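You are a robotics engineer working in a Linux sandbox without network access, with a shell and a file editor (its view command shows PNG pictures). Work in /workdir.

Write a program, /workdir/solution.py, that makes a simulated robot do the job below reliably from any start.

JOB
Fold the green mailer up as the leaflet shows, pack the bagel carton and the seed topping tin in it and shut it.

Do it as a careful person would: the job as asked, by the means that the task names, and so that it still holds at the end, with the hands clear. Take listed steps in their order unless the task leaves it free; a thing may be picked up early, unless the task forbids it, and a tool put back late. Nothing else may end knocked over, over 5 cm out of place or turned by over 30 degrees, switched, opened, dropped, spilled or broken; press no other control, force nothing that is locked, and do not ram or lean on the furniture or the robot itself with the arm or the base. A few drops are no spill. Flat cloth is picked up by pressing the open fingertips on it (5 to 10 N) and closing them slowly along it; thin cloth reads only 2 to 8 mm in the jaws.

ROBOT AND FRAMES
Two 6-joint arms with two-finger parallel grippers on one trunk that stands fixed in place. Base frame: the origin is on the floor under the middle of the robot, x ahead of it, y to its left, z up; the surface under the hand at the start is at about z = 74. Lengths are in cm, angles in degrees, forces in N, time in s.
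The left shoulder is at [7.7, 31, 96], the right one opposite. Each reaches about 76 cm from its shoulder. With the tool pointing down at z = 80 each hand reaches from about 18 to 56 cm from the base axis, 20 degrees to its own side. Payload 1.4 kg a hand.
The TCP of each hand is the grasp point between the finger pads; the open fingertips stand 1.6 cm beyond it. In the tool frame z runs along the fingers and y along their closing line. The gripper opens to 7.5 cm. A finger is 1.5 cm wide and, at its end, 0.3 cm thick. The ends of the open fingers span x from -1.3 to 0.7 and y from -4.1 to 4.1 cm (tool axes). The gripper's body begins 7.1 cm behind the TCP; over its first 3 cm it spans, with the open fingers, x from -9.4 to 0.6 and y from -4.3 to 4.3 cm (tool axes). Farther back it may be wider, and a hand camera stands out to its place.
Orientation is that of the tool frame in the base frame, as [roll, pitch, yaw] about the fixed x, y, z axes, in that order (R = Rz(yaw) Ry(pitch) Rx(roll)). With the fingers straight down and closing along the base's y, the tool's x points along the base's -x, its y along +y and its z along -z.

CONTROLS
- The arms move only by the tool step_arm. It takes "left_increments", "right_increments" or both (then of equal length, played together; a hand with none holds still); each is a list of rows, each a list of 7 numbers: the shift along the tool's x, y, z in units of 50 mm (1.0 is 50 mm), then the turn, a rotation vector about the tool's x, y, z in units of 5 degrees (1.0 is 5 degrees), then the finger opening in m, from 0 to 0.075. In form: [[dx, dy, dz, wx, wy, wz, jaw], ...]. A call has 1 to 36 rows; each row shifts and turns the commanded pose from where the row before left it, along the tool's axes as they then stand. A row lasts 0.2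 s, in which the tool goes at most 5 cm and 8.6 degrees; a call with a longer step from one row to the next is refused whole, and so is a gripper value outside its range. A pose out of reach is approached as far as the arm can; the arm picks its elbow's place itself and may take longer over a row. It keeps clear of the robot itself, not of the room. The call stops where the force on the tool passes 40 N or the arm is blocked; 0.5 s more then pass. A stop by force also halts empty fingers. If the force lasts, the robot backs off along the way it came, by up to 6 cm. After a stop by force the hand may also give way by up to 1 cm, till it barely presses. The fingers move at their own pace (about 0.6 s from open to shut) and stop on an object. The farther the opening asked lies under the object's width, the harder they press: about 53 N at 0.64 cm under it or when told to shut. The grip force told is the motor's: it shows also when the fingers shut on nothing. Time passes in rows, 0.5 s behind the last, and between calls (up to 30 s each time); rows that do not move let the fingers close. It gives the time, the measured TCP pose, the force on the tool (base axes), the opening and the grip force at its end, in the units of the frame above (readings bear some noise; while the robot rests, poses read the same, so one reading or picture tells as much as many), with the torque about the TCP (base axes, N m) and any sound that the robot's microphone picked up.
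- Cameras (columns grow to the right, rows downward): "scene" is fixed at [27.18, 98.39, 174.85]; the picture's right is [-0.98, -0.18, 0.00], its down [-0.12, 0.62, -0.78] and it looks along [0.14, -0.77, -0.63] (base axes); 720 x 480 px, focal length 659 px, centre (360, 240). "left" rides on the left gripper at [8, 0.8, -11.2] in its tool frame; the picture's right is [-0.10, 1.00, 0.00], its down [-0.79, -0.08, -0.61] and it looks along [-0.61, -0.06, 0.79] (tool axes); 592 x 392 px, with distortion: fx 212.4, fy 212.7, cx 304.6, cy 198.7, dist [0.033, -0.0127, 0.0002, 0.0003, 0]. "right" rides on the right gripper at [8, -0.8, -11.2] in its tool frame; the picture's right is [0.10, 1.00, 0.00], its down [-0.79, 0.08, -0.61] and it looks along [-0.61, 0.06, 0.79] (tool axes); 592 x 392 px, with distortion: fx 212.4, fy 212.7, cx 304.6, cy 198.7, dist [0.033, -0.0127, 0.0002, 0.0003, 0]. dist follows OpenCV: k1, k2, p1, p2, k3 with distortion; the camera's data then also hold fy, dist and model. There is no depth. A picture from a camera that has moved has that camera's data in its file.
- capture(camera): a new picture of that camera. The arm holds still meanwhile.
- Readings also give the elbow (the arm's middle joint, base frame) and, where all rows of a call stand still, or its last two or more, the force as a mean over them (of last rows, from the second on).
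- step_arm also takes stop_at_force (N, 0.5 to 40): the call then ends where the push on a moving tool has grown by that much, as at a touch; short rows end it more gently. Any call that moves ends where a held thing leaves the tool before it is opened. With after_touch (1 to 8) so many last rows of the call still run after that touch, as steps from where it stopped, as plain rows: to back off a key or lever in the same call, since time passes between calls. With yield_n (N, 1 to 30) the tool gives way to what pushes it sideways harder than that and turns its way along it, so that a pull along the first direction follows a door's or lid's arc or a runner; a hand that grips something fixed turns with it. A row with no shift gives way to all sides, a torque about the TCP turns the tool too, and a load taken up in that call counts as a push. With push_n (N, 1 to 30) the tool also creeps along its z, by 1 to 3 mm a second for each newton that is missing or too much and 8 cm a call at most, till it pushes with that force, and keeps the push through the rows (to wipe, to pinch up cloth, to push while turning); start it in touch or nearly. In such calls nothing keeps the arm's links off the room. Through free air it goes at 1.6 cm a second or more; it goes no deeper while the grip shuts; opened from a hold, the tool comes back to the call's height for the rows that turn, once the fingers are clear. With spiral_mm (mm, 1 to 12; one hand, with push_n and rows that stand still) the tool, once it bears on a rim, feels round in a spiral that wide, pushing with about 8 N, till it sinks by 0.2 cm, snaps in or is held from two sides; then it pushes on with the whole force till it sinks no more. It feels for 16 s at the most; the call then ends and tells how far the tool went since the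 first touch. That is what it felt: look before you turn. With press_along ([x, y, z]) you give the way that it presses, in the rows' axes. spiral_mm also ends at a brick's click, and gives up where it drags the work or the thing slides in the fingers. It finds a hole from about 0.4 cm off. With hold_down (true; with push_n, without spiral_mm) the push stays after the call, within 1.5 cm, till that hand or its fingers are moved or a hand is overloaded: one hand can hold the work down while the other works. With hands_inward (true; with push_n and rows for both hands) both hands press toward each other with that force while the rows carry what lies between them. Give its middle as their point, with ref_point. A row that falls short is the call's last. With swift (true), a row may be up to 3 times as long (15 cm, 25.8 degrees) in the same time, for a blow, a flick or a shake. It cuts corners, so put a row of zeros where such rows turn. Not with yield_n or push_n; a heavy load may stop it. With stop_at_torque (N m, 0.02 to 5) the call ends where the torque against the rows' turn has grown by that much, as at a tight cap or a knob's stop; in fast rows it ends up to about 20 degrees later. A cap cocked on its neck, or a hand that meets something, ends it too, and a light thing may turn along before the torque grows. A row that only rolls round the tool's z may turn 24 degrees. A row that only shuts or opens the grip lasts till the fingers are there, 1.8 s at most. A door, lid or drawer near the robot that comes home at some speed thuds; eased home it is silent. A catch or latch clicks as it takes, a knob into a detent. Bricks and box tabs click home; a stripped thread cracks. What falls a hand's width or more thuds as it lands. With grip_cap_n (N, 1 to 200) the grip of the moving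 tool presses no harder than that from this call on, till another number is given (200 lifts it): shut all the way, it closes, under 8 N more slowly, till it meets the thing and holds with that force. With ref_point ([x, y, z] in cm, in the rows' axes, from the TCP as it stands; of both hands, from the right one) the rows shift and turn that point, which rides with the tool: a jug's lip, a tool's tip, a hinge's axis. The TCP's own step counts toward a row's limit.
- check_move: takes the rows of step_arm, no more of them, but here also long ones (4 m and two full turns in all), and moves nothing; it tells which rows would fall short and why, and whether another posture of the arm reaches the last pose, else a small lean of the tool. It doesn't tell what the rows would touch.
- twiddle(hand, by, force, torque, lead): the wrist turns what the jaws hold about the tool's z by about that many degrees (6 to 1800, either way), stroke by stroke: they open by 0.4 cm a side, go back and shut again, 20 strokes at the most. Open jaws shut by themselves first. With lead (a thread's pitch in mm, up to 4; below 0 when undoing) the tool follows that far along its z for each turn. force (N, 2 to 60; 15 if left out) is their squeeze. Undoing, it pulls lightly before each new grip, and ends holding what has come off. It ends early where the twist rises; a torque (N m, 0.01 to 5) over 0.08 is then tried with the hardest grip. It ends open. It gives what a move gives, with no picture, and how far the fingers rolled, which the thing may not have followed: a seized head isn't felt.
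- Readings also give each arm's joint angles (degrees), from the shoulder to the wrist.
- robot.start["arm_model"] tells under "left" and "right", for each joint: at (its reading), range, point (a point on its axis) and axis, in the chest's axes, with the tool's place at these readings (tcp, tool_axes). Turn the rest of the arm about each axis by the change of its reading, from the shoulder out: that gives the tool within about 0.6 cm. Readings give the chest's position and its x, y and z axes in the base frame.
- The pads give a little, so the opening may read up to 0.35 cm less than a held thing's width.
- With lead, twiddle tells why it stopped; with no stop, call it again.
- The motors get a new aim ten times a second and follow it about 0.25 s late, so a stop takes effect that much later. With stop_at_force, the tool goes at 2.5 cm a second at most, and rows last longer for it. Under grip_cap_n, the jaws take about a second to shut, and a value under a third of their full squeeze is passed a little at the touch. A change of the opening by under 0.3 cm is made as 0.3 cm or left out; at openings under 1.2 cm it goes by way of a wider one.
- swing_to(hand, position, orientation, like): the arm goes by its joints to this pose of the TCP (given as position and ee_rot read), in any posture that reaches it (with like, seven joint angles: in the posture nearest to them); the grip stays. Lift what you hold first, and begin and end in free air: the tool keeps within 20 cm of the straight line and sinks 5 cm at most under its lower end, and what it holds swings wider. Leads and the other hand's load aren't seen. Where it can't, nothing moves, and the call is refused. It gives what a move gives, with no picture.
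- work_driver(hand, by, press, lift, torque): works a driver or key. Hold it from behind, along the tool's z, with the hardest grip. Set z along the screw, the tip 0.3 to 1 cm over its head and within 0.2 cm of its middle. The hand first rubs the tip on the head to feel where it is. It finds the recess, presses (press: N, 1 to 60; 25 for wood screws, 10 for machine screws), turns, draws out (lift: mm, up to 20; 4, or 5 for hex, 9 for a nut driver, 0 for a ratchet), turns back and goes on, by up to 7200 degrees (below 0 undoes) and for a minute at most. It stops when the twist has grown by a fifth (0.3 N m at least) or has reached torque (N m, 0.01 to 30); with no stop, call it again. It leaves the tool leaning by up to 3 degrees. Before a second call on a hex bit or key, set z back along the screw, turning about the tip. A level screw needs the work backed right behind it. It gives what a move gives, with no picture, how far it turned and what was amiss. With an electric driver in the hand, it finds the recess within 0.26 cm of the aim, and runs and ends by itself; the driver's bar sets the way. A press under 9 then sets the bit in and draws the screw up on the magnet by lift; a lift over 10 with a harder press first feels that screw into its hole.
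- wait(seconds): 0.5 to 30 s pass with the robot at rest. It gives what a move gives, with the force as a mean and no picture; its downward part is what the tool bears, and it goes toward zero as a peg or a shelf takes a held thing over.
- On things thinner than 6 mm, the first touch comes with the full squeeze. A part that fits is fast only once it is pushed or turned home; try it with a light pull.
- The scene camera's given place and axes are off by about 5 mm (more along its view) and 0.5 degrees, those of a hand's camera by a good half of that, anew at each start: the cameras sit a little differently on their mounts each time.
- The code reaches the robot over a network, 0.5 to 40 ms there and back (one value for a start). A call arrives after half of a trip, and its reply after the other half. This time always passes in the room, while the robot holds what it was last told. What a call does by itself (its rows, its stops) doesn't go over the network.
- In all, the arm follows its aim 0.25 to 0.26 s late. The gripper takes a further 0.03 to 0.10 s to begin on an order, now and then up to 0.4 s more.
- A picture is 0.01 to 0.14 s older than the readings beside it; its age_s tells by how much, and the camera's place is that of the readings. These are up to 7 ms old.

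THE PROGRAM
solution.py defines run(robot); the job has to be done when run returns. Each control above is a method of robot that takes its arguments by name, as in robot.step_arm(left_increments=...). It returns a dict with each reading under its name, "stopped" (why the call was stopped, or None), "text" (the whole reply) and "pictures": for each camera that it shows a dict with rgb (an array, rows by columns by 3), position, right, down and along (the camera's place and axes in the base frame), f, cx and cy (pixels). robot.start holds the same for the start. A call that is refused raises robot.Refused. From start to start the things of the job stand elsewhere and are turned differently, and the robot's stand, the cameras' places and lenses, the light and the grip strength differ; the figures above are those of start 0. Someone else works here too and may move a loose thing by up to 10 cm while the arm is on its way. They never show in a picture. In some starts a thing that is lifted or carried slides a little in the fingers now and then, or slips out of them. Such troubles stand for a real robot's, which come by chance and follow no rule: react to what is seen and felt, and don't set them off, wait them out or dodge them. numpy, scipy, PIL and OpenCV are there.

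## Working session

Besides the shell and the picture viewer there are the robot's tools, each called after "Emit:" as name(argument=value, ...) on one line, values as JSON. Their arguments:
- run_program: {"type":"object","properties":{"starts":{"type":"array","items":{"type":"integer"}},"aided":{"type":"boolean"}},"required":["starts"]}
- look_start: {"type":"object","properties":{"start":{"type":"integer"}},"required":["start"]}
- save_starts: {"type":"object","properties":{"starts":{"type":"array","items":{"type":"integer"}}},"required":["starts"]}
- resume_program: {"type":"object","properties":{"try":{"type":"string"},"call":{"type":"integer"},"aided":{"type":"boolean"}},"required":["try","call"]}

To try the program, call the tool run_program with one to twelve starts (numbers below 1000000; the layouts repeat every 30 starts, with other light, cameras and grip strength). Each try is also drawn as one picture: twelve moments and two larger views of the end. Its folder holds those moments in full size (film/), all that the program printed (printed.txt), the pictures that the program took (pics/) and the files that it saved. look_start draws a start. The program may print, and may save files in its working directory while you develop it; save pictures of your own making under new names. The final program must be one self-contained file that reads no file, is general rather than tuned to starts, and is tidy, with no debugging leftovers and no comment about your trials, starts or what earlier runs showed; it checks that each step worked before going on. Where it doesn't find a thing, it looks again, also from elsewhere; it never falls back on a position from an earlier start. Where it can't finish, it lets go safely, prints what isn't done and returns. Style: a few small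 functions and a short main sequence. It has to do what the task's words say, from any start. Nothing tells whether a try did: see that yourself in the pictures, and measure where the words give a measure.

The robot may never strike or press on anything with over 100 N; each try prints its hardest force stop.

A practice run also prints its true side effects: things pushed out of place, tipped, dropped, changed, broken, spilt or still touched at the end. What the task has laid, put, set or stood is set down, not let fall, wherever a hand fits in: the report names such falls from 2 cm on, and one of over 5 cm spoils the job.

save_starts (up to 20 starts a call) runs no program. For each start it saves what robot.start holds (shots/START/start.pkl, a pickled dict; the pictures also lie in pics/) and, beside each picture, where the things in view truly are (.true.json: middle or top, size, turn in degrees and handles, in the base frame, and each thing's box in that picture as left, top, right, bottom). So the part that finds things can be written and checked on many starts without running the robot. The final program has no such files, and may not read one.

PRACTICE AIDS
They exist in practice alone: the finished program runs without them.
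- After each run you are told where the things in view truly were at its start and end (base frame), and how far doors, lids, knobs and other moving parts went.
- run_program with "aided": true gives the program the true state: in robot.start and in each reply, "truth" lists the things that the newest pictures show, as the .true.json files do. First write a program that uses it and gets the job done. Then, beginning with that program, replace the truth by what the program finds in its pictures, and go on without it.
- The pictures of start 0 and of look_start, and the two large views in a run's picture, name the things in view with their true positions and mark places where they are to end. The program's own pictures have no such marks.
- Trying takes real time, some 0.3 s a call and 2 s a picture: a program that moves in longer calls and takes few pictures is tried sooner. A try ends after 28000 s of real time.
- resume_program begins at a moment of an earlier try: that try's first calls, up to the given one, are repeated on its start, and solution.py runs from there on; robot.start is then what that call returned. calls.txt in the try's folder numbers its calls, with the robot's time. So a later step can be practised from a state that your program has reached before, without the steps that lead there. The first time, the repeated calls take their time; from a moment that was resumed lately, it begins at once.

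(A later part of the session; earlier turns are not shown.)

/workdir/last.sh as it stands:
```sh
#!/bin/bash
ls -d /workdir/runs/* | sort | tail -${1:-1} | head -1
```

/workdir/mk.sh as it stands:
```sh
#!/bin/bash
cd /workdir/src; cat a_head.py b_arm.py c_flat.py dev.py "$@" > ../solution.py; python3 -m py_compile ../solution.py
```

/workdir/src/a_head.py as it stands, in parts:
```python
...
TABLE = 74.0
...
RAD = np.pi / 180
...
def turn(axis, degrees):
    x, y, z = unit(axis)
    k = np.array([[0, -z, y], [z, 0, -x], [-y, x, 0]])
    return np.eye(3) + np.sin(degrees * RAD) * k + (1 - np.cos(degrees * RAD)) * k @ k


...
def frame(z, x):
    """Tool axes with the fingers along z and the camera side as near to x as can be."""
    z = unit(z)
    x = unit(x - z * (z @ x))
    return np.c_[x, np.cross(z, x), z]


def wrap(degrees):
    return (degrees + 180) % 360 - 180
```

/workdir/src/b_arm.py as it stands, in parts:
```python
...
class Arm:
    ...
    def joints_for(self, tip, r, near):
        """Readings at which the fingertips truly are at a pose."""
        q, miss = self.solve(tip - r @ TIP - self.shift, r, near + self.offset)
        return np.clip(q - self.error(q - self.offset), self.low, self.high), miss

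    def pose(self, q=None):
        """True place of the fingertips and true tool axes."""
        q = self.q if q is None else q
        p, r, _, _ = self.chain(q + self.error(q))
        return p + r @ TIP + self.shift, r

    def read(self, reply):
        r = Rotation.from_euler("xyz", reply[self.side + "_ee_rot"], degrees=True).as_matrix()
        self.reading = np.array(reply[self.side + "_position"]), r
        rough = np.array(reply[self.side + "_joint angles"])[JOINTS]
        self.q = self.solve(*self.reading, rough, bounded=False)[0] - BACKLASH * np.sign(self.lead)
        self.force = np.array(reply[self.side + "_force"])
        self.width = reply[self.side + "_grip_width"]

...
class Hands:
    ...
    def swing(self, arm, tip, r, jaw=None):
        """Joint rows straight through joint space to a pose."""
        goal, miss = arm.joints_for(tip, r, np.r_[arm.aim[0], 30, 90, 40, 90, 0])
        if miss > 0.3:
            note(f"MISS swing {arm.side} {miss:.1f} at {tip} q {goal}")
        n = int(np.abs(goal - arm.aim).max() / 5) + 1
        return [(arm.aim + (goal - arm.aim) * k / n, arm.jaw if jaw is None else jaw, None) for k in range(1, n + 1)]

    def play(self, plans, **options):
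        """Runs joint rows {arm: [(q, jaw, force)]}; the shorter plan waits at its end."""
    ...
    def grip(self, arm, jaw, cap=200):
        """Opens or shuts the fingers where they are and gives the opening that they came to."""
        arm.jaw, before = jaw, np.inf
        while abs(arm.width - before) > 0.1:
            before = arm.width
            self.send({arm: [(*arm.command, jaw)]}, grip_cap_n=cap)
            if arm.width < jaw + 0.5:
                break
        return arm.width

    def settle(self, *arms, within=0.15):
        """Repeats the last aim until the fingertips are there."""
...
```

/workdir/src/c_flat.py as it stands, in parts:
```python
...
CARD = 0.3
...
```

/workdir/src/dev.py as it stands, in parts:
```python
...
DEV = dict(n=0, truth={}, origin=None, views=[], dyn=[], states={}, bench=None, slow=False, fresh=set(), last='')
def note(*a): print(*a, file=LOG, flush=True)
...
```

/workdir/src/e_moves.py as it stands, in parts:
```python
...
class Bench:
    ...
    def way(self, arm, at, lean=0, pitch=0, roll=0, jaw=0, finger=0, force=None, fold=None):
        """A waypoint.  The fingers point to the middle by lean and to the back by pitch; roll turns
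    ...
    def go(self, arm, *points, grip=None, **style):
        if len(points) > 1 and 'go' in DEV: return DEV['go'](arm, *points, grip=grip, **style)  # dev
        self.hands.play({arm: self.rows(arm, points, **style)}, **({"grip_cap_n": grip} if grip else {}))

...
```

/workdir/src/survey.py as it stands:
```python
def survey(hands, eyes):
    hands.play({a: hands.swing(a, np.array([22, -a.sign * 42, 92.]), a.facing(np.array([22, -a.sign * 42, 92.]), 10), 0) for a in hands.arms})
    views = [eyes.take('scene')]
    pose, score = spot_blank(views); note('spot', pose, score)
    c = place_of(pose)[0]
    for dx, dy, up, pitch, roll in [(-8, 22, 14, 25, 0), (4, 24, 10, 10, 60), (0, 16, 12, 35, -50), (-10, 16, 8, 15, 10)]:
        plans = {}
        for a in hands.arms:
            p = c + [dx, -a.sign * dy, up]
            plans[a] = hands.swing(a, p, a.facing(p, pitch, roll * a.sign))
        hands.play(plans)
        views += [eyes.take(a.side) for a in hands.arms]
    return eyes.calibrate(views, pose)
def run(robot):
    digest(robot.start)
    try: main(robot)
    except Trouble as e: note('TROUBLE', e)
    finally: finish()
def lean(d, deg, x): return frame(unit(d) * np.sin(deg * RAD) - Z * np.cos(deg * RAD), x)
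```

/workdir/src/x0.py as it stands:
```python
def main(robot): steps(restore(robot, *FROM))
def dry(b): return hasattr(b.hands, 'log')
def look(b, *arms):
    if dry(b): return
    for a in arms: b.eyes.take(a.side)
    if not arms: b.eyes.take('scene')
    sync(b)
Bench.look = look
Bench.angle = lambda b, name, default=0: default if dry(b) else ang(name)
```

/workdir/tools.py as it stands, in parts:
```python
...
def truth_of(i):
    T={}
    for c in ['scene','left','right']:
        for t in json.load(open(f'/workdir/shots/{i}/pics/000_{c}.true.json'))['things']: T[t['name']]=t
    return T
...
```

```bash
cd /workdir && ls runs | tail -8 && ls runs/058_start1 runs/058_start1/pics runs/058_start1/film && cat tools.py dry.py film.py offline.py && cat runs/058_start1/printed.txt | tail -30
```

```text
051_start1
052_start1
053_start1
054_start1
055_start1
056_start1
057_start1
058_start1
runs/058_start1:
calls.txt
dev.pkl
film
film.png
log.txt
pics
printed.txt
solution.py

runs/058_start1/film:
00_201s.png
01_214s.png
02_226s.png
03_238s.png
04_251s.png
05_265s.png
06_265s.png
07_281s.png
08_299s.png
09_316s.png
10_335s.png
11_337s.png

runs/058_start1/pics:
241_left.json
241_left.png
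244_right.json
244_right.png
249_right.json
249_right.png
257_left.json
257_left.png
260_right.json
260_right.png
264_left.json
264_left.png
import numpy as np, cv2, json, glob, pickle
def montage(paths, cols, out, scale=1.0, labels=None, crop=None):
    ims=[]
    for i,p in enumerate(paths):
        im=cv2.imread(p) if isinstance(p,str) else p.copy()
        if crop: im=im[crop[1]:crop[3],crop[0]:crop[2]]
        if scale!=1: im=cv2.resize(im,None,fx=scale,fy=scale,interpolation=cv2.INTER_AREA if scale<1 else cv2.INTER_CUBIC)
        im=np.ascontiguousarray(im)
        if labels: cv2.putText(im,str(labels[i]),(4,16),0,0.55,(0,255,255),2)
        ims.append(im)
    h=max(i.shape[0] for i in ims); w=max(i.shape[1] for i in ims)
    rows=(len(ims)+cols-1)//cols
    M=np.zeros((rows*h,cols*w,3),np.uint8)
    for i,im in enumerate(ims):
        r,c=divmod(i,cols); M[r*h:r*h+im.shape[0],c*w:c*w+im.shape[1]]=im
    cv2.imwrite(out,M)
def truth_of(i):
    T={}
    for c in ['scene','left','right']:
        for t in json.load(open(f'/workdir/shots/{i}/pics/000_{c}.true.json'))['things']: T[t['name']]=t
    return T
def start_of(i): return pickle.load(open(f'/workdir/shots/{i}/start.pkl','rb'))
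def loadpic(p):
    d=json.load(open(p[:-4]+'.json'))
    d={k:(np.array(v) if isinstance(v,list) else v) for k,v in d.items()}
    d['rgb']=cv2.imread(p)[:,:,::-1].copy(); return d
def proj(pic,P):
    d=P-pic['position']; z=d@pic['along']; x=d@pic['right']/z; y=d@pic['down']/z
    if 'dist' in pic:
        k1,k2,p1,p2,k3=pic['dist']; r=x*x+y*y; g=1+k1*r+k2*r*r+k3*r**3
        x,y=x*g+2*p1*x*y+p2*(r+2*x*x),y*g+p1*(r+2*y*y)+2*p2*x*y
    return np.stack([pic['cx']+pic['f']*x,pic['cy']+pic.get('fy',pic['f'])*y],-1)
from offline import *
ZC=np.load('/workdir/tmp/coll.npy')
def spheres(a,q):
    p,r,P,A=a.chain(q); r=r*[1,a.sign,1]; z=ZC; T=z[12:].reshape(-1,4)
    d=P[3]-P[2]; n=np.cross(d/np.linalg.norm(d),A[3])
    c=[P[2]+d*k+n*(z[4]+z[5]*k) for k in (0.3,0.5,0.65,0.8,0.9)]+[P[3],(P[3]+P[4])/2,P[4],P[4]+A[4]*z[7]]
    return np.vstack([c,p+T[:,:3]@r.T]),np.r_[[z[0]]*5,z[1],z[2],z[3],z[6],T[:,3]]
NAMES=['fore']*5+['j4','j45','j5','j5b']+['fing']*2+['body']*4+['mot']*2+['cam']*2+['body']*4
def guard(L,ql,R,qr):
    (a,ra),(b,rb)=spheres(L,ql),spheres(R,qr)
    d=np.linalg.norm(a[:,None]-b,axis=-1)-ra[:,None]-rb; i,j=np.unravel_index(d.argmin(),d.shape)
    return d.min(),NAMES[i]+'/'+NAMES[j]
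from scipy.spatial import cKDTree
import functools
def hexa(A,B,n=(9,3,8)):
    A,B=np.array(A,float),np.array(B,float); o=[]
    for t in np.linspace(0,1,n[2]):
        Q=A+(B-A)*t
        for a in np.linspace(0,1,n[0]):
            for c in np.linspace(0,1,n[1]): o.append((Q[0]*(1-a)+Q[1]*a)*(1-c)+(Q[3]*(1-a)+Q[2]*a)*c)
    return np.array(o)
def rect(x0,x1,y0,y1,z): return [[x0,y0,z],[x1,y0,z],[x1,y1,z],[x0,y1,z]]
@functools.lru_cache(None)
def cloud(j):
    o=[]
    for s in (-1,1):
        B=rect(-9.4,0.6,s*j/2,s*(j/2+2.2),-5)
        o+=[hexa(rect(-.8,.7,s*j/2,s*(j/2+.3),1.6),B),hexa(B,rect(-9.4,0.6,s*j/2,s*(j/2+2.2),-6.8),(9,3,3))]
    o+=[hexa(rect(-9.4,.6,-4.5,4.5,-7),rect(-9.4,.6,-4.5,4.5,-8.6),(9,8,2)),hexa(rect(7,10.5,-2,2,-9.5),rect(7,10.5,-2,2,-13.5),(4,4,4))]
    o+=[np.array([[-4.4+3*np.cos(t),3*np.sin(t),z] for t in np.arange(0,6.28,.4) for z in np.arange(-9,-19,-1.2)]+[[x,0,-12.3] for x in range(-1,8)])]
    return np.vstack(o)
def hand(a,q,j):
    p,r=a.pose(q); return p+(cloud(round(float(j),1))-[0.1,0,1.6])@r.T
def touch(L,ql,jl,R,qr,jr):
    a,b=hand(L,ql,jl),hand(R,qr,jr); d=cKDTree(a).query(b)[0].min()
    for pts,(c,r) in ((a,spheres(R,qr)),(b,spheres(L,ql))):
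        d=min(d,(np.linalg.norm(pts[:,None]-c[:9],axis=-1)-np.minimum(r[:9],4.6)).min())
    return d
def clearance(L,ql,R,qr): return guard(L,ql,R,qr)
BODY=np.array([[x,y,z] for x in (-9.4,-4.4,.6) for y in (-4.3,4.3) for z in (-7.1,-10)]+[[10,y,z] for y in (-2,2) for z in (-9.5,-13)]+[[-4.4+3.5*np.cos(t),3.5*np.sin(t),z] for t in np.arange(6) for z in (-13,-17,-21)])
def make(*parts,start=1,pose=(38,0,-90)):
    g=load(*parts); H=g['Hands']
    class Dry(H):
        log=[]; quiet=False
        def grip(s,a,jaw,cap=200): a.jaw=a.width=jaw; return 0.25
        def play(s,plans,**o):
            n=max(map(len,plans.values())); best=(99,''); phys=99; lid=99; low=99; lim=99; trunk=99; path=[]
            for i in range(n):
                for a,rows in plans.items():
                    a.aim,a.jaw,f=rows[min(i,len(rows)-1)]; a.q=a.aim.copy(); a.width=a.jaw
                    a.cmd=a.q+(0 if f is None else np.asarray(f)@a.jacobian(a.q,a.pose()[0])[:3]/g['RAD']/100/g['STIFFNESS'])
                    p,r=a.pose(); pts=hand(a,a.q,a.jaw); low=min(low,pts[(pts-p)@r[:,2]<-4][:,2].min()-74); path.append(pts)
                    l=g['local'](pts); l=l[(abs(l[:,0])<14)&(l[:,2]>6.8)&(l[:,2]<23.2)]
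                    if len(l): lid=min(lid,5.5-l[:,1].max())
                    for q in (a.q,a.cmd): c,rr=spheres(a,q); trunk=min(trunk,(c[5:,0]-rr[5:]).min()-9,(152-q[2])/2)
                    lim=min(lim,np.minimum(a.cmd-a.low,a.high-a.cmd).min())
                phys=min(phys,touch(s.left,s.left.q,s.left.jaw,s.right,s.right.q,s.right.jaw))
                best=min(best,clearance(s.left,s.left.q,s.right,s.right.q),*[clearance(s.left,x,s.right,y) for x in (s.left.q,s.left.cmd) for y in (s.right.q,s.right.cmd)])
            s.log.append((best[0],low,lim,path))
            if not s.quiet:
                print('%2d rows'%n,' '.join(a.side[0].upper()+g['fmt'](g['local'](a.pose()[0]))+g['fmt'](a.q,0) for a in plans),'| guard %.1f %s phys %.1f low %.1f lim %.0f trunk %.0f lid %.1f'%(*best,phys,low,lim,trunk,lid))
    h=Dry(Fake(pickle.load(open(f'/workdir/shots/{start}/start.pkl','rb'))))
    for a in h.arms: a.cmd=a.q.copy()
    g['DEV']['origin']=np.array(pose,float)
    return g,h,g['Bench'](h,None,pose)
def pair(b,l,r):
    """clearance and joint margins for two static (point, style) poses"""
    L,R=b.hands.arms; qs=[];ms=[]
    for a,(pt,st) in ((L,l),(R,r)):
        w=b.way(a,pt,**st); q,m=a.joints_for(w[0],w[1],np.array([30,30,90,40,90,0.])); qs.append(q); ms.append(m)
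    return 'guard %.1f %s phys %.1f miss %.1f'%(*clearance(L,qs[0],R,qs[1]),touch(L,qs[0],l[1].get('jaw',0),R,qs[1],r[1].get('jaw',0)),max(ms))

if __name__=='__main__':
    import sys
    pose=[float(x) for x in sys.argv[2].split(',')] if len(sys.argv)>2 else (39,0,-90)
    g,h,b=make(*sys.argv[1].split(','),pose=pose)
    class E:
        def take(s,n): pass
    b.eyes=E(); g['sync']=lambda b:None
    h.quiet=True
    for a in h.arms: b.go(a,(22,-5,14),lean=10,pitch=10,roll=30)
    h.quiet=False
    g['steps'](b)
import sys,subprocess
from tools import *
# film.py run first last [scale] : crops of the scene film round the mailer
run=sys.argv[1] if sys.argv[1]!='-' else subprocess.getoutput('./last.sh'); f=sorted(glob.glob(run+'/film/*.png'))[int(sys.argv[2]):int(sys.argv[3])]
st=int(run.split('start')[1]); import os
pic=start_of(st%30)['pictures']['scene']; c=proj(pic,np.array([40,0,80.])); d=np.linalg.norm(pic['position']-[40,0,80]); h=int(pic['f']*32/d)
im=cv2.imread(f[0]); k=im.shape[1]/720
crop=[int(k*x) for x in (max(0,c[0]-h),max(0,c[1]-h),c[0]+h,c[1]+h*0.8)]
montage([ (255*(cv2.imread(p)/255.)**0.7).astype(np.uint8) for p in f],4 if len(f)>6 else 3,'tmp/m.png',(380 if len(f)>6 else 480)/(2*h*k),[os.path.basename(p) for p in f],crop)
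import sys, os, pickle, numpy as np
def load(*parts):
    src = ''.join(open('/workdir/src/' + p).read() for p in ('a_head.py', 'b_arm.py', 'c_flat.py', 'dev.py') + parts)
    src = src.replace("LOG = open('log.txt', 'w')", "import sys; LOG = sys.stdout")
    g = {}; exec(compile(src, 'sol', 'exec'), g); return g
class Fake:
    def __init__(s, start): s.start = start
```

View /workdir/start0/pics/000_scene.png

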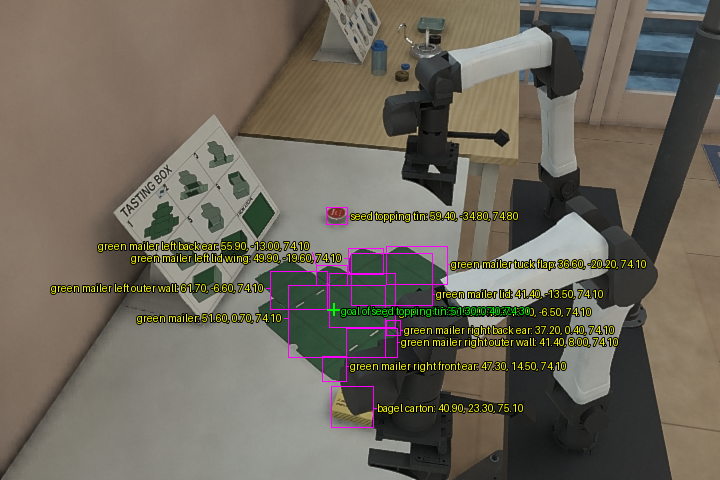

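View /workdir/runs/058_start1/film.png

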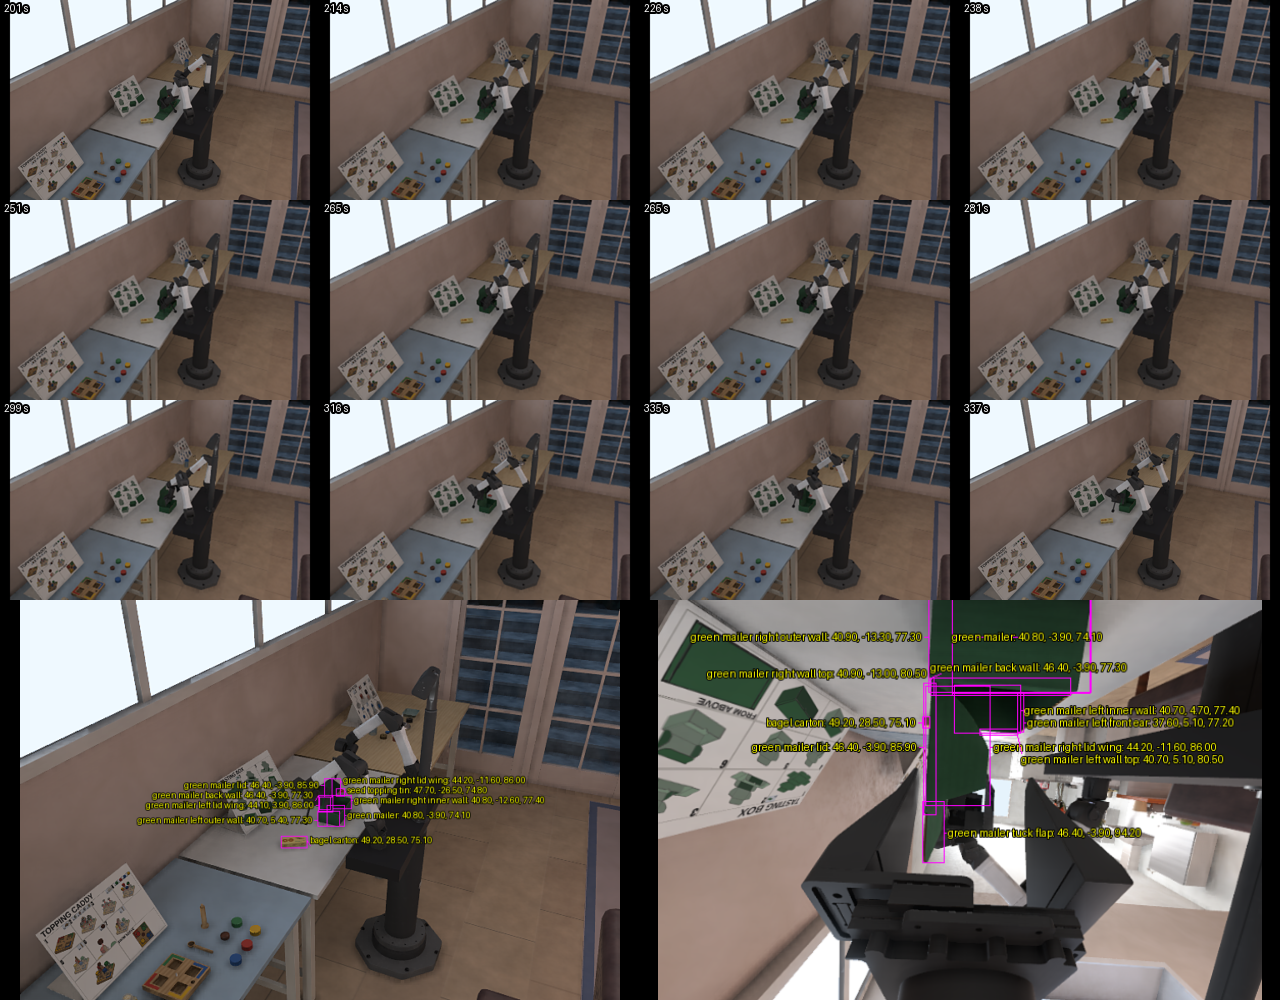

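```bash
cd /workdir && tail -32 runs/058_start1/log.txt | cut -c1-200; tail -3 runs/058_start1/calls.txt | cut -c1-300; python3 -c "
from tools import *
import json
T=truth_of(1)
for k,v in T.items(): print(json.dumps(v)[:420])
"
```

```text
194  R(8.7 -0.0 2.7) e(-0.2 0.1 0.2) F(5 -3 1) j0.9 M(39.7 -2.6 -91)  
195  R(8.7 -0.0 2.7) e(-0.2 0.1 0.1) F(1 -1 2) j3.0 M(39.7 -2.5 -91) rwt=88  
196  R(17.9 -2.9 11.9) e(-0.1 0.1 -0.1) F(-4 4 -1) j3.0   
197  L(-9.0 -1.5 8.3) e(-0.2 -0.5 -0.7) F(-2 -1 -4) j0.0 bw=89 liw=90 lwt=89  
199  L(-5.0 5.5 12.6) e(0.0 -0.3 -0.4) F(-2 -3 1) j5.0   
200  L(-5.0 5.7 12.6) e(0.0 -0.2 -0.4) F(-0 -0 2) j0.2 bw=90 row=90  
202  R(11.8 8.5 12.7) e(0.0 0.7 -0.3) F(1 -1 -1) j7.0 M(39.5 -2.6 -92) lfe=90 rlw=17  
203  R(4.7 5.5 12.3) e(0.3 -0.4 -0.7) F(1 -5 -2) j1.1 M(39.8 -2.7 -91) riw=91 rlw=170  
204  R(4.7 5.5 12.4) e(0.3 -0.4 -0.6) F(1 -4 0) j0.8 M(39.7 -2.7 -91) rlw=172  
205  R(4.7 5.5 12.4) e(0.3 -0.4 -0.6) F(1 -5 0) j0.8   
207  L(-5.1 5.6 12.5) e(0.1 -0.3 -0.5) F(-1 -4 -0) j4.0 M(39.8 -2.5 -93)  
208  L(-18.0 5.6 15.0) e(-0.0 -0.1 0.0) F(5 -9 -1) j4.0 fw=89 rfe=90  
209  L(-12.2 8.4 12.9) e(-0.4 0.6 -0.1) F(-1 -3 -1) j7.0 M(39.1 -2.2 -91 tilt1) llw=16 low=90  
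210  L(-5.3 5.9 12.3) e(-0.8 0.1 -0.7) F(-3 -3 -1) j1.1 M(40.0 -2.2 -94) liw=90 llw=169  
211  L(-5.3 5.8 12.2) e(-0.8 -0.1 -0.8) F(-3 -5 -0) j0.7 M(40.0 -2.5 -92) llw=172  
212  L(-5.3 5.8 12.2) e(-0.8 -0.1 -0.8) F(-4 -3 0) j0.7   
214  R(4.5 5.5 12.5) e(0.2 -0.1 -0.5) F(2 0 0) j2.5 M(40.3 -2.9 -88) rlw=156  
215  R(14.0 3.1 13.8) e(-0.0 -0.1 -0.2) F(-3 -8 -0) j7.4 M(40.1 -3.1 -88) rlw=103  
217  L(-4.9 5.6 12.5) e(-0.3 -0.1 -0.5) F(-1 -3 -0) j2.5 M(40.9 -3.6 -91) lfe=90 llw=142  
218  L(-14.0 3.0 13.7) e(0.0 -0.2 -0.3) F(1 1 -2) j7.4 M(40.8 -3.9 -90) llw=101 rfe=90  
217 334.7 s step_arm
218 337.3 s step_arm
219 337.3 s capture
{"name": "green mailer", "centre": [37.5, -7.0, 74.1], "size": [18.6, 11.3, 0.3], "yaw": -91.0, "tilt": 0, "foot_top_z": [74.0, 74.3], "box": [454, 153, 590, 211]}
{"name": "bagel carton", "centre": [49.2, 28.5, 75.1], "size": [11.8, 5.6, 2.2], "yaw": 33.0, "tilt": 0, "foot_top_z": [74.0, 76.2], "box": [593, 226, 620, 263]}
{"name": "green mailer inside", "top": [37.9, -7.0, 74.3], "size": [14.2, 8.6], "yaw": -91.0}
{"name": "seed topping tin", "centre": [47.7, -26.5, 74.8], "size": [5.4, 5.4, 1.7], "yaw": -11.0, "tilt": 0, "foot_top_z": [74.0, 75.7], "box": [392, 200, 412, 218]}
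{"name": "green mailer right inner wall", "centre": [37.3, -26.4, 74.1], "handles": [[37.2, -28.7, 74.1]], "moves": "turns", "axis": [-1.0, 0.01, 0.0], "pivot": [37.3, -23.3, 74.1], "now": 0.0, "shut_open": [90.0, 0.0], "box": [394, 145, 453, 194]}
{"name": "green mailer right wall top", "centre": [37.3, -23.0, 74.1], "moves": "turns", "axis": [-1.0, 0.01, 0.0], "pivot": [37.3, -22.6, 74.1], "now": 0.0, "shut_open": [90.0, 0.0], "box": [423, 149, 457, 195]}
{"name": "green mailer right front ear", "centre": [28.7, -18.4, 74.1], "handles": [[29.1, -20.3, 74.1]], "moves": "turns", "axis": [-1.0, 0.01, 0.0], "pivot": [28.5, -15.9, 74.1], "now": -0.0, "shut_open": [90.0, 0.0], "box": [468, 117, 523, 152]}
{"name": "green mailer left inner wall", "centre": [37.7, 12.4, 74.1], "handles": [[37.7, 14.8, 74.1]], "moves": "turns", "axis": [1.0, -0.01, 0.0], "pivot": [37.7, 9.3, 74.1], "now": 0.0, "shut_open": [90.0, 0.0], "box": [568, 175, 620, 217]}
{"name": "green mailer right outer wall", "centre": [37.3, -19.5, 74.1], "moves": "turns", "axis": [-1.0, 0.01, 0.0], "pivot": [37.4, -16.3, 74.1], "now": -0.0, "shut_open": [90.0, 0.0], "box": [423, 147, 493, 200]}
{"name": "green mailer left wall top", "centre": [37.7, 9.0, 74.1], "moves": "turns", "axis": [1.0, -0.01, 0.0], "pivot": [37.7, 8.6, 74.1], "now": 0.0, "shut_open": [90.0, 0.0], "box": [566, 174, 620, 214]}
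{"name": "green mailer right back ear", "centre": [46.0, -18.6, 74.1], "handles": [[45.6, -20.5, 74.1]], "moves": "turns", "axis": [-1.0, 0.01, 0.0], "pivot": [46.3, -16.1, 74.1], "now": 0.0, "shut_open": [90.0, 0.0], "box": [420, 198, 454, 219]}
```

```bash
cd /workdir && ls tmp | head -80; ls pics | head
```

```text
b1.py
c1.py
cal.pkl
cal1.py
cal2.py
cal3.py
coll.npy
good1.pkl
k.py
l.png
m.png
mean_left.png
mean_right.png
plan.png
pnp.pkl
reach.py
rect.py
templ.png
templ.py
tips.py
```

View /workdir/tmp/l.png

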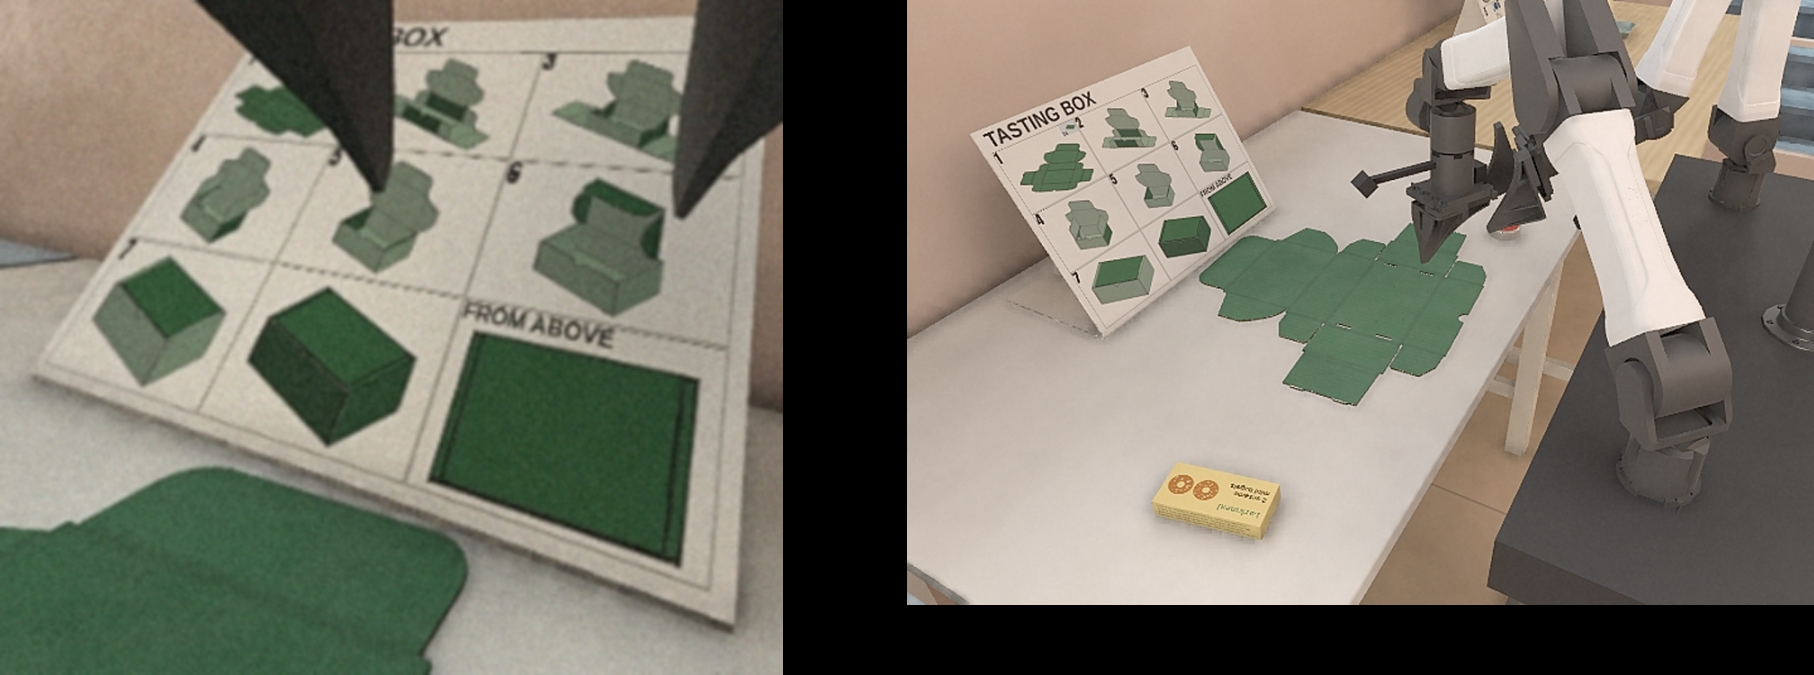

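```bash
cd /workdir && python3 -c "
from tools import *
for i in range(30):
    T=truth_of(i); o='%2d'%i
    for n,s in (('green mailer',0),('bagel carton',1),('seed topping tin',-1)):
        if n in T:
            c=T[n]['centre']; o+='  (%5.1f %5.1f %4d)'%(c[0],c[1],T[n]['yaw'])
            if s: o+=' r%2.0f'%np.hypot(c[0]-6,c[1]-30*s)
        else: o+='   --------------------- '
    print(o,[k for k in T if not k.startswith(('green','bagel','seed','goal'))])
"
```

```text
 0  ( 51.6   0.7  144)  ( 40.9  23.3  174) r36  ( 59.4 -34.8   91) r54 []
 1  ( 37.5  -7.0  -91)  ( 49.2  28.5   33) r43  ( 47.7 -26.5  -11) r42 []
 2  ( 52.1 -19.0   38)  ( 57.1  22.1 -165) r52  ( 56.2 -43.6  158) r52 []
 3  ( 43.3 -11.9   45)  ( 56.2  24.9  -47) r50  ( 60.6 -44.1 -171) r56 []
 4  ( 43.9  -7.9 -110)  ( 47.8  22.9  -54) r42  ( 49.8 -30.1  113) r44 []
 5  ( 50.5   4.5  122)  ( 60.8  37.1   13) r55  ( 67.5 -24.2  177) r62 []
 6  ( 37.9  -8.3  -36)  ( 53.2  22.1  -36) r48  ( 42.1 -42.3   93) r38 []
 7  ( 36.9   3.9  -55)  ( 61.9  33.4   11) r56  ( 31.6 -19.1  173) r28 []
 8  ( 36.5   9.7 -114)  ( 38.2  45.2  148) r36  ( 33.2 -17.8   87) r30 []
 9  ( 47.8   6.2 -146)  ( 52.4  29.0  -24) r46  ( 50.5 -41.3 -150) r46 []
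10  ( 43.1 -16.3   62)  ( 42.3  21.3   73) r37  ( 33.0 -45.8   57) r31 []
11  ( 43.2  -9.9 -112)  ( 42.3  27.2   29) r36  ( 43.8 -39.5  -64) r39 []
12  ( 35.0  -1.2 -125)  ( 26.9  26.4  -73) r21  ( 33.9 -42.1   30) r30 []
13  ( 41.2  -4.6   15)  ( 46.3  34.8   45) r41  ( 45.0 -31.2    4) r39 []
14  ( 38.3 -12.7  -14)  ( 32.3  32.1  145) r26  ( 47.5 -41.3  125) r43 []
15  ( 33.4  -6.3  -58)  ( 38.2  25.1  175) r33  ( 35.2 -39.5  -95) r31 []
16  ( 34.8  -3.0 -127)  ( 48.3  30.5   86) r42  ( 29.8 -44.8  103) r28 []
17  ( 46.4   2.2  -86)  ( 45.0  44.2   13) r42  ( 38.1 -24.6   55) r33 []
18  ( 41.3 -10.3 -115)  ( 32.3  18.2 -128) r29  ( 44.2 -33.4  -66) r38 []
19  ( 47.1  -4.1 -139)  ( 39.6  23.3   93) r34  ( 36.5 -30.5 -178) r31 []
20  ( 46.4  -5.0  -85)  ( 51.9  32.2  -96) r46  ( 65.1 -36.6  -48) r59 []
21  ( 36.9   1.4  -62)  ( 38.1  30.0 -174) r32  ( 36.8 -31.8   65) r31 []
22  ( 34.2 -14.4 -106)  ( 27.9  19.5  107) r24  ( 36.1 -43.4  -12) r33 []
23  ( 42.6  -0.1  167)  ( 49.5  29.8  142) r44  ( 42.7 -36.3  -90) r37 []
24  ( 45.4  -0.6  -10)  ( 45.8  37.3   92) r40  ( 55.1 -31.3 -107) r49 []
25  ( 44.5 -23.5  -14)  ( 33.4  28.3 -153) r27  ( 35.7 -54.3  -74) r38 []
26  ( 39.1  -8.3 -165)  ( 50.8  31.2 -133) r45  ( 56.4 -40.9   24) r52 []
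27  ( 47.3 -17.5  -44)  ( 49.2  20.6  158) r44  ( 46.5 -41.7  -79) r42 []
28  ( 41.9 -17.9   34)  ( 31.2  18.8  -90) r28  ( 28.7 -48.7  -67) r29 []
29  ( 44.3  -3.2  -60)  ( 33.9  27.6  -98) r28  ( 49.5 -31.2  107) r44 []
```

```bash
cd /workdir && cat > src/f_items.py <<'EOF'


# ---------------------------------------------------------------- the carton and the tin

class Item:
    """A thing to pack: its size, the arm that fetches it, and its (x, y, yaw) as last seen."""

    def __init__(self, name, size, arm):
        self.name, self.size, self.arm, self.pose = name, size, arm, None
        self.round, self.hold = size[0] == size[1], 0.4 * size[2]

    def grasp(self, pose):
        """Fingertip place and tool axes that take the item across its width, and their lean; None if out of reach."""
        arm, tip = self.arm, np.array([*pose[:2], TABLE + self.hold])
        inward = np.arctan2(*(arm.points[0] - tip)[1::-1]) / RAD
        yaws = [inward] if self.round else sorted((pose[2], pose[2] + 180), key=lambda yaw: abs(wrap(yaw - inward - 35 * arm.sign)))
        for lean in (12, 20, 5, 28, 36, 44):
            for yaw in yaws:
                r = turn(Z, yaw) @ turn(Y, lean) @ frame(-Z, X)
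                if all(arm.reaches(tip + up * Z, r) for up in (0, 8)):
                    return tip, r, lean


def pick(hands, item):
    """Takes the item from the table; gives the fingers' lean."""
    arm = item.arm
    tip, r, lean = item.grasp(item.pose)
    hands.play({arm: hands.swing(arm, tip + 7 * Z, r, 7.5)}, grip_cap_n=200)
    hands.go(arm, (tip + 2.5 * Z, r), (tip, r), speed=2)
    hands.settle(arm)
    hands.grip(arm, 0, 10)
    hands.go(arm, (tip + 2 * Z, r), (tip + 8 * Z, r), speed=2)
    return lean


def pack(bench, item, floor):
    hands, arm = bench.hands, item.arm
    style = dict(lean=pick(hands, item), roll=90)
    hands.play({arm: hands.swing(arm, *bench.way(arm, (22, -3, 10), **style)[:2])})
    w = floor + item.hold
    bench.go(arm, (10, -2, 9.5), (0, -1, 9.5), (0, -0.2, 8.5), speed=2.5, **style)
    hands.settle(arm)
    bench.go(arm, (0, -0.2, w + 1), (0, -0.2, w - 0.1), speed=1.2, **style)
    hands.settle(arm)
    jaw = item.size[1] + 0.8
    hands.grip(arm, jaw)
    bench.go(arm, (0, -0.2, w + 2), (0, -0.5, 7), (0, -2, 10), (18, -4, 13), jaw=jaw, speed=2, **style)
EOF
python3 - <<'EOF'
import re
p='/workdir/src/b_arm.py'; s=open(p).read()
s=s.replace('''    def pose(self, q=None):''','''    def reaches(self, tip, r):
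        """Whether a pose is in reach with room to spare in every joint."""
        q, miss = self.joints_for(tip, r, np.r_[self.aim[0], 30, 90, 40, 90, 0])
        return miss < 0.1 and min((q - self.low).min(), (self.high - q).min()) > 4

    def pose(self, q=None):''')
s=s.replace('''            if arm.width < jaw + 0.5:
                break''','''            if abs(arm.width - jaw) < 0.3:
                break''')
open(p,'w').write(s)
EOF
cat > src/x1.py <<'EOF'
FROM = '058_start1', 198
def true_item(b, name, size, arm):
    it = Item(name, size, arm)
    t = dict(centre=(49.2, 28.5) if arm.sign < 0 else (47.7, -26.5), yaw=33) if dry(b) else DEV['truth'][name]
    it.pose = np.array([*t['centre'][:2], t['yaw']]); note(name, t); return it
def steps(b):
    hands = b.hands; L, R = hands.arms
    b.go(L, (18, -4, 13), lean=15, roll=90)
    b.look()
    pack(b, true_item(b, 'bagel carton', (11.8, 5.6, 2.2), L), CARD)
    b.look(L)
    pack(b, true_item(b, 'seed topping tin', (5.4, 5.4, 1.7), R), CARD + 2.2)
    b.look(R)
EOF
python3 dry.py e_moves.py,f_items.py,x0.py,x1.py 39.7,-2.6,-91; ./mk.sh e_moves.py f_items.py survey.py x0.py x1.py; sed -n 198,201p runs/058_start1/calls.txt
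```

```text
 9 rows L(-18.0 -4.0 13.0)(25 15 109 50 76 -65) | guard 26.7 body/body phys 25.9 low 17.4 lim 36 trunk 16 lid 5.0
bagel carton {'centre': (49.2, 28.5), 'yaw': 33}
20 rows L(-31.3 8.9 7.9)(2 39 84 46 97 34) | guard 27.3 body/body phys 26.5 low 12.4 lim 36 trunk 21 lid 0.7
 5 rows L(-31.3 8.9 0.9)(2 46 90 34 97 34) | guard 40.4 cam/body phys 37.8 low 5.4 lim 42 trunk 28 lid 99.0
 4 rows L(-31.3 8.9 8.9)(2 38 83 48 97 34) | guard 39.9 cam/body phys 37.4 low 7.4 lim 38 trunk 28 lid 99.0
21 rows L(-22.0 -3.0 10.0)(20 17 112 46 79 -71) | guard 30.0 body/body phys 29.9 low 13.5 lim 38 trunk 20 lid 99.0
11 rows L(-0.0 -0.2 8.5)(45 47 68 56 81 -46) | guard 8.2 j5/body phys 8.0 low 13.0 lim 30 trunk 21 lid 1.2
 7 rows L(-0.0 -0.2 1.1)(45 53 75 43 81 -46) | guard 8.0 j5/body phys 7.6 low 5.6 lim 32 trunk 24 lid 1.2
16 rows L(-18.0 -4.0 13.0)(27 16 107 52 79 -64) | guard 7.9 j5/body phys 7.6 low 6.6 lim 30 trunk 21 lid 0.3
seed topping tin {'centre': (47.7, -26.5), 'yaw': 33}
 7 rows R(23.8 8.4 7.7)(5 36 90 42 90 0) | guard 26.5 body/body phys 23.9 low 12.2 lim 41 trunk 15 lid 3.9
 5 rows R(23.8 8.4 0.7)(5 44 95 29 90 0) | guard 29.7 j5b/j4 phys 29.3 low 5.2 lim 47 trunk 25 lid 99.0
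 4 rows R(23.8 8.4 8.7)(5 35 89 44 90 0) | guard 29.7 j5b/j4 phys 30.0 low 7.2 lim 42 trunk 25 lid 99.0
16 rows R(22.0 -3.0 10.0)(11 14 117 47 78 -77) | guard 25.1 body/body phys 24.0 low 13.4 lim 39 trunk 17 lid 4.3
11 rows R(0.0 -0.2 8.5)(40 39 83 50 81 -48) | guard 3.8 j5b/j5 phys 2.9 low 13.0 lim 35 trunk 18 lid 1.2
 5 rows R(0.0 -0.2 3.1)(40 44 88 40 81 -48) | guard 4.2 body/j5 phys 2.5 low 7.6 lim 38 trunk 24 lid 1.2
15 rows R(18.0 -4.0 13.0)(19 11 113 52 79 -70) | guard 3.5 j5b/j5 phys 2.7 low 8.6 lim 34 trunk 19 lid 0.4
198 299.2 s capture
199 302.9 s step_arm
200 303.9 s step_arm
201 303.9 s capture
```

```bash
cd /workdir && sed -i 's/(0, -2, 10), (18, -4, 13)/(0, -2, 10), (26, -4, 13)/' src/f_items.py && sed -i 's/b.go(L, (18, -4, 13), lean=15, roll=90)/b.go(L, (26, -4, 13), lean=15, roll=90); b.go(R, (26, -4, 13), lean=15, roll=90)/' src/x1.py && ./mk.sh e_moves.py f_items.py survey.py x0.py x1.py
```

```text
(no output)
```

Emit:
resume_program(try="058_start1", call=198, aided=true)

```text
start 1: the program ran to its end; ended at 330 s after 18 calls; force stops 0; side effects: post box front is still touched; post box flap is still touched; picture: runs/059_start1/film.png
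truly, at the start (base frame, cm): green mailer middle [37.5, -7.0, 74.1], turned -91.0 degrees; bagel carton middle [49.2, 28.5, 75.1], turned 33.0 degrees; green mailer inside top [37.9, -7.0, 74.3], turned -91.0 degrees; seed topping tin middle [47.7, -26.5, 74.8], turned -11.0 degrees; green mailer right inner wall middle [37.3, -26.4, 74.1], turned to 0.0 degrees (shut 90.0, open 0.0); green mailer right wall top middle [37.3, -23.0, 74.1], turned to 0.0 degrees (shut 90.0, open 0.0); green mailer right front ear middle [28.7, -18.4, 74.1], turned to -0.0 degrees (shut 90.0, open 0.0); green mailer left inner wall middle [37.7, 12.4, 74.1], turned to 0.0 degrees (shut 90.0, open 0.0); green mailer right outer wall middle [37.3, -19.5, 74.1], turned to -0.0 degrees (shut 90.0, open 0.0); green mailer left wall top middle [37.7, 9.0, 74.1], turned to 0.0 degrees (shut 90.0, open 0.0); green mailer right back ear middle [46.0, -18.6, 74.1], turned to 0.0 degrees (shut 90.0, open 0.0)
truly, at the end (base frame, cm): green mailer middle [39.9, -2.5, 74.4], turned -91.0 degrees; bagel carton middle [40.4, -2.9, 75.7], turned -91.0 degrees; seed topping tin middle [47.7, -26.5, 74.8], turned -11.0 degrees; green mailer back wall middle [45.8, -2.6, 77.3], turned to 88.2 degrees (shut 90.0, open 0.0); green mailer front wall middle [34.4, -2.3, 77.8], turned to 89.4 degrees (shut 90.0, open 0.0); green mailer right inner wall middle [39.9, -11.1, 77.6], turned to 91.3 degrees (shut 90.0, open 0.0); green mailer left inner wall middle [40.3, 6.2, 77.6], turned to 90.3 degrees (shut 90.0, open 0.0); green mailer right outer wall middle [39.8, -11.8, 77.6], turned to 89.6 degrees (shut 90.0, open 0.0); green mailer right wall top middle [40.0, -11.5, 80.7], turned to 88.1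 degrees (shut 90.0, open 0.0); green mailer left outer wall middle [40.3, 6.9, 77.6], turned to 89.5 degrees (shut 90.0, open 0.0); green mailer left wall top middle [40.5, 6.5, 80.7], turned to 89.0 degrees (shut 90.0, open 0.0); green mailer lid middle [46.9, -2.7, 85.9], turned to -4.3 degrees (shut 90.0, open 0.0); green mailer right lid wing middle [46.7, -13.2, 85.9], turned to 0.0 degrees (shut 90.0, open 0.0); green mailer left lid wing middle [47.2, 7.9, 85.9], turned to 0.0 degrees (shut 90.0, open 0.0); green mailer tuck flap middle [48.3, -2.7, 94.0], turned to -1.2 degrees (shut 90.0, open 0.0); leaflet middle [81.0, 10.0, 87.3], turned -96.0 degrees
truly, parts that move: green mailer right inner wall turns from 90 (shut) to 0 (open) degrees: 0 at the start, 0 to 91.3 on the way, 91.3 at the end; green mailer right wall top turns from 90 (shut) to 0 (open) degrees: 0 at the start, 0 to 89.3 on the way, 88.1 at the end; green mailer right front ear turns from 90 (shut) to 0 (open) degrees: -0 at the start, -0 to 89.8 on the way, 89.5 at the end; green mailer left inner wall turns from 90 (shut) to 0 (open) degrees: 0 at the start, 0 to 97.9 on the way, 90.3 at the end; green mailer right outer wall turns from 90 (shut) to 0 (open) degrees: -0 at the start, -0 to 90.2 on the way, 89.6 at the end; green mailer left wall top turns from 90 (shut) to 0 (open) degrees: 0 at the start, 0 to 89 on the way, 89 at the end; green mailer right back ear turns from 90 (shut) to 0 (open) degrees: 0 at the start, 0 to 0 on the way, 0 at the end; green mailer left front ear turns from 90 (shut) to 0 (open) degrees: 89.5 at the start, 89.5 to 89.5 on the way, 89.5 at the end
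```

```bash
cd /workdir && cat $(./last.sh)/log.txt | cut -c1-200
```

```text
199  L(-26.0 -4.3 12.8) e(-0.0 -0.3 -0.2) F(1 -1 -4) j0.0   
200  R(25.8 -4.0 12.9) e(-0.2 -0.0 -0.1) F(-1 -5 -2) j0.0   
bagel carton {'name': 'bagel carton', 'centre': [49.2, 28.5, 75.1], 'size': [11.8, 5.6, 2.2], 'yaw': 33.0, 'tilt': 0, 'foot_top_z': [74.0, 76.2]}
202  L(-31.1 9.2 7.8) e(0.1 0.2 -0.1) F(-0 -9 1) j7.5   
203  L(-31.2 9.0 0.9) e(-0.1 0.1 0.0) F(1 2 1) j7.5   
204  L(-31.2 8.9 0.8) e(-0.1 -0.0 -0.1) F(1 -2 1) j5.5   
205  L(-31.2 8.9 0.8) e(-0.1 -0.0 -0.1) F(1 -1 2) j5.5   
206  L(-31.3 8.7 8.5) e(-0.1 -0.3 -0.4) F(0 -1 -3) j5.5   
207  L(-22.2 -3.2 9.6) e(-0.2 -0.2 -0.4) F(-0 -2 -2) j5.5   
208  L(0.1 -0.1 8.4) e(0.1 0.1 -0.1) F(-5 -6 -1) j5.5   
209  L(-0.1 -0.3 8.4) e(-0.1 -0.1 -0.1) F(-4 -5 -0) j5.5   
210  L(-0.1 -0.3 8.4) e(-0.1 -0.1 -0.1) F(-4 -5 -1) j5.5   
211  L(-0.1 -0.3 8.4) e(-0.1 -0.1 -0.1) F(-4 -6 -0) j5.5   
212  L(0.9 0.8 1.3) e(0.9 1.0 0.2) F(1 1 2) j5.5 M(39.8 -2.4 -92) bw=88 l=-10  ['the left forearm leant on something, up to 10 N']
213  L(0.6 0.4 1.3) e(0.6 0.6 0.2) F(1 3 1) j5.5 l=-9  
214  L(0.7 0.4 1.3) e(0.7 0.6 0.2) F(-2 -1 2) j5.5   
215  L(0.7 0.4 1.3) e(0.7 0.6 0.2) F(2 2 3) j5.5   
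216  L(0.7 0.6 1.3) e(0.8 0.8 0.3) F(0 1 -1) j6.4 M(39.9 -2.5 -91 tilt3) l=-4  ["left hand out of reach, approached as far as the arm can: row 1 (row 1: the arm can't take that pose from this posture;
TROUBLE stopped
```

```bash
cd /workdir && tail -3 runs/059_start1/log.txt | cut -c1-700; python3 -c "
from tools import *
f=sorted(glob.glob('runs/059_start1/film/*.png')); print(f); im=cv2.imread(f[-1]); print(im.shape)
im=cv2.imread('runs/059_start1/film.png'); cv2.imwrite('tmp/m.png', im[600:])
"; cat tmp/rect.py | head -30
```

```text
215  L(0.7 0.4 1.3) e(0.7 0.6 0.2) F(2 2 3) j5.5   
216  L(0.7 0.6 1.3) e(0.8 0.8 0.3) F(0 1 -1) j6.4 M(39.9 -2.5 -91 tilt3) l=-4  ["left hand out of reach, approached as far as the arm can: row 1 (row 1: the arm can't take that pose from this posture; short by 0.0 cm and 4.0 degrees)"]
TROUBLE stopped
['runs/059_start1/film/00_290s.png', 'runs/059_start1/film/01_290s.png', 'runs/059_start1/film/02_304s.png', 'runs/059_start1/film/03_304s.png', 'runs/059_start1/film/04_304s.png', 'runs/059_start1/film/05_304s.png', 'runs/059_start1/film/06_322s.png', 'runs/059_start1/film/07_322s.png', 'runs/059_start1/film/08_322s.png', 'runs/059_start1/film/09_322s.png', 'runs/059_start1/film/10_330s.png', 'runs/059_start1/film/11_330s.png']
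(400, 640, 3)
import sys; sys.path.insert(0,'/workdir')
from offline import *
import cv2
from tools import montage
g=load('e_moves.py')
def plan(V,pose,box,ppc=40,w=0.3):
    o,r=g['place_of'](pose)
    us=np.arange(box[0],box[1],1/ppc); vs=np.arange(box[3],box[2],-1/ppc)
    P=o+np.stack([*np.meshgrid(us,vs),np.full((len(vs),len(us)),w)],-1)@r.T
    px=V.project(P).astype(np.float32)
    im=cv2.remap(V.picture['rgb'][:,:,::-1].copy(),px[...,0],px[...,1],cv2.INTER_CUBIC)
    im=np.clip(im*2.0,0,255).astype(np.uint8)
    for u in range(int(np.ceil(box[0])),int(box[1])+1): cv2.line(im,(int((u-box[0])*ppc),0),(int((u-box[0])*ppc),12),(0,0,255),1); cv2.putText(im,str(u),(int((u-box[0])*ppc)+2,24),0,0.4,(0,0,255),1)
    return im
ims=[]
for run in ('020_start4','020_start21'):
    d=pickle.load(open(f'/workdir/runs/{run}/dev.pkl','rb'))
    pose=pickle.load(open(f'/workdir/runs/{run}/cal.pkl','rb'))['rest'][0]
    E=g['Eyes'](None)
    for v in d['views']:
        if v['name']=='right' and v['n'] in (8,11,14):
            V=g['View'](v['name'],v['picture'],None); V.place,V.axes=v['place'],v['axes']
            if E.lock_on(V,pose,(1.5,3)) is not None: ims.append(np.hstack([plan(V,pose,(7.5,10.5,-5,5),40),plan(V,pose,(14.5,17.5,-5,5),40),plan(V,pose,(21,24,-5,5),40)]))
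montage(ims,3,'/workdir/tmp/m.png')
```

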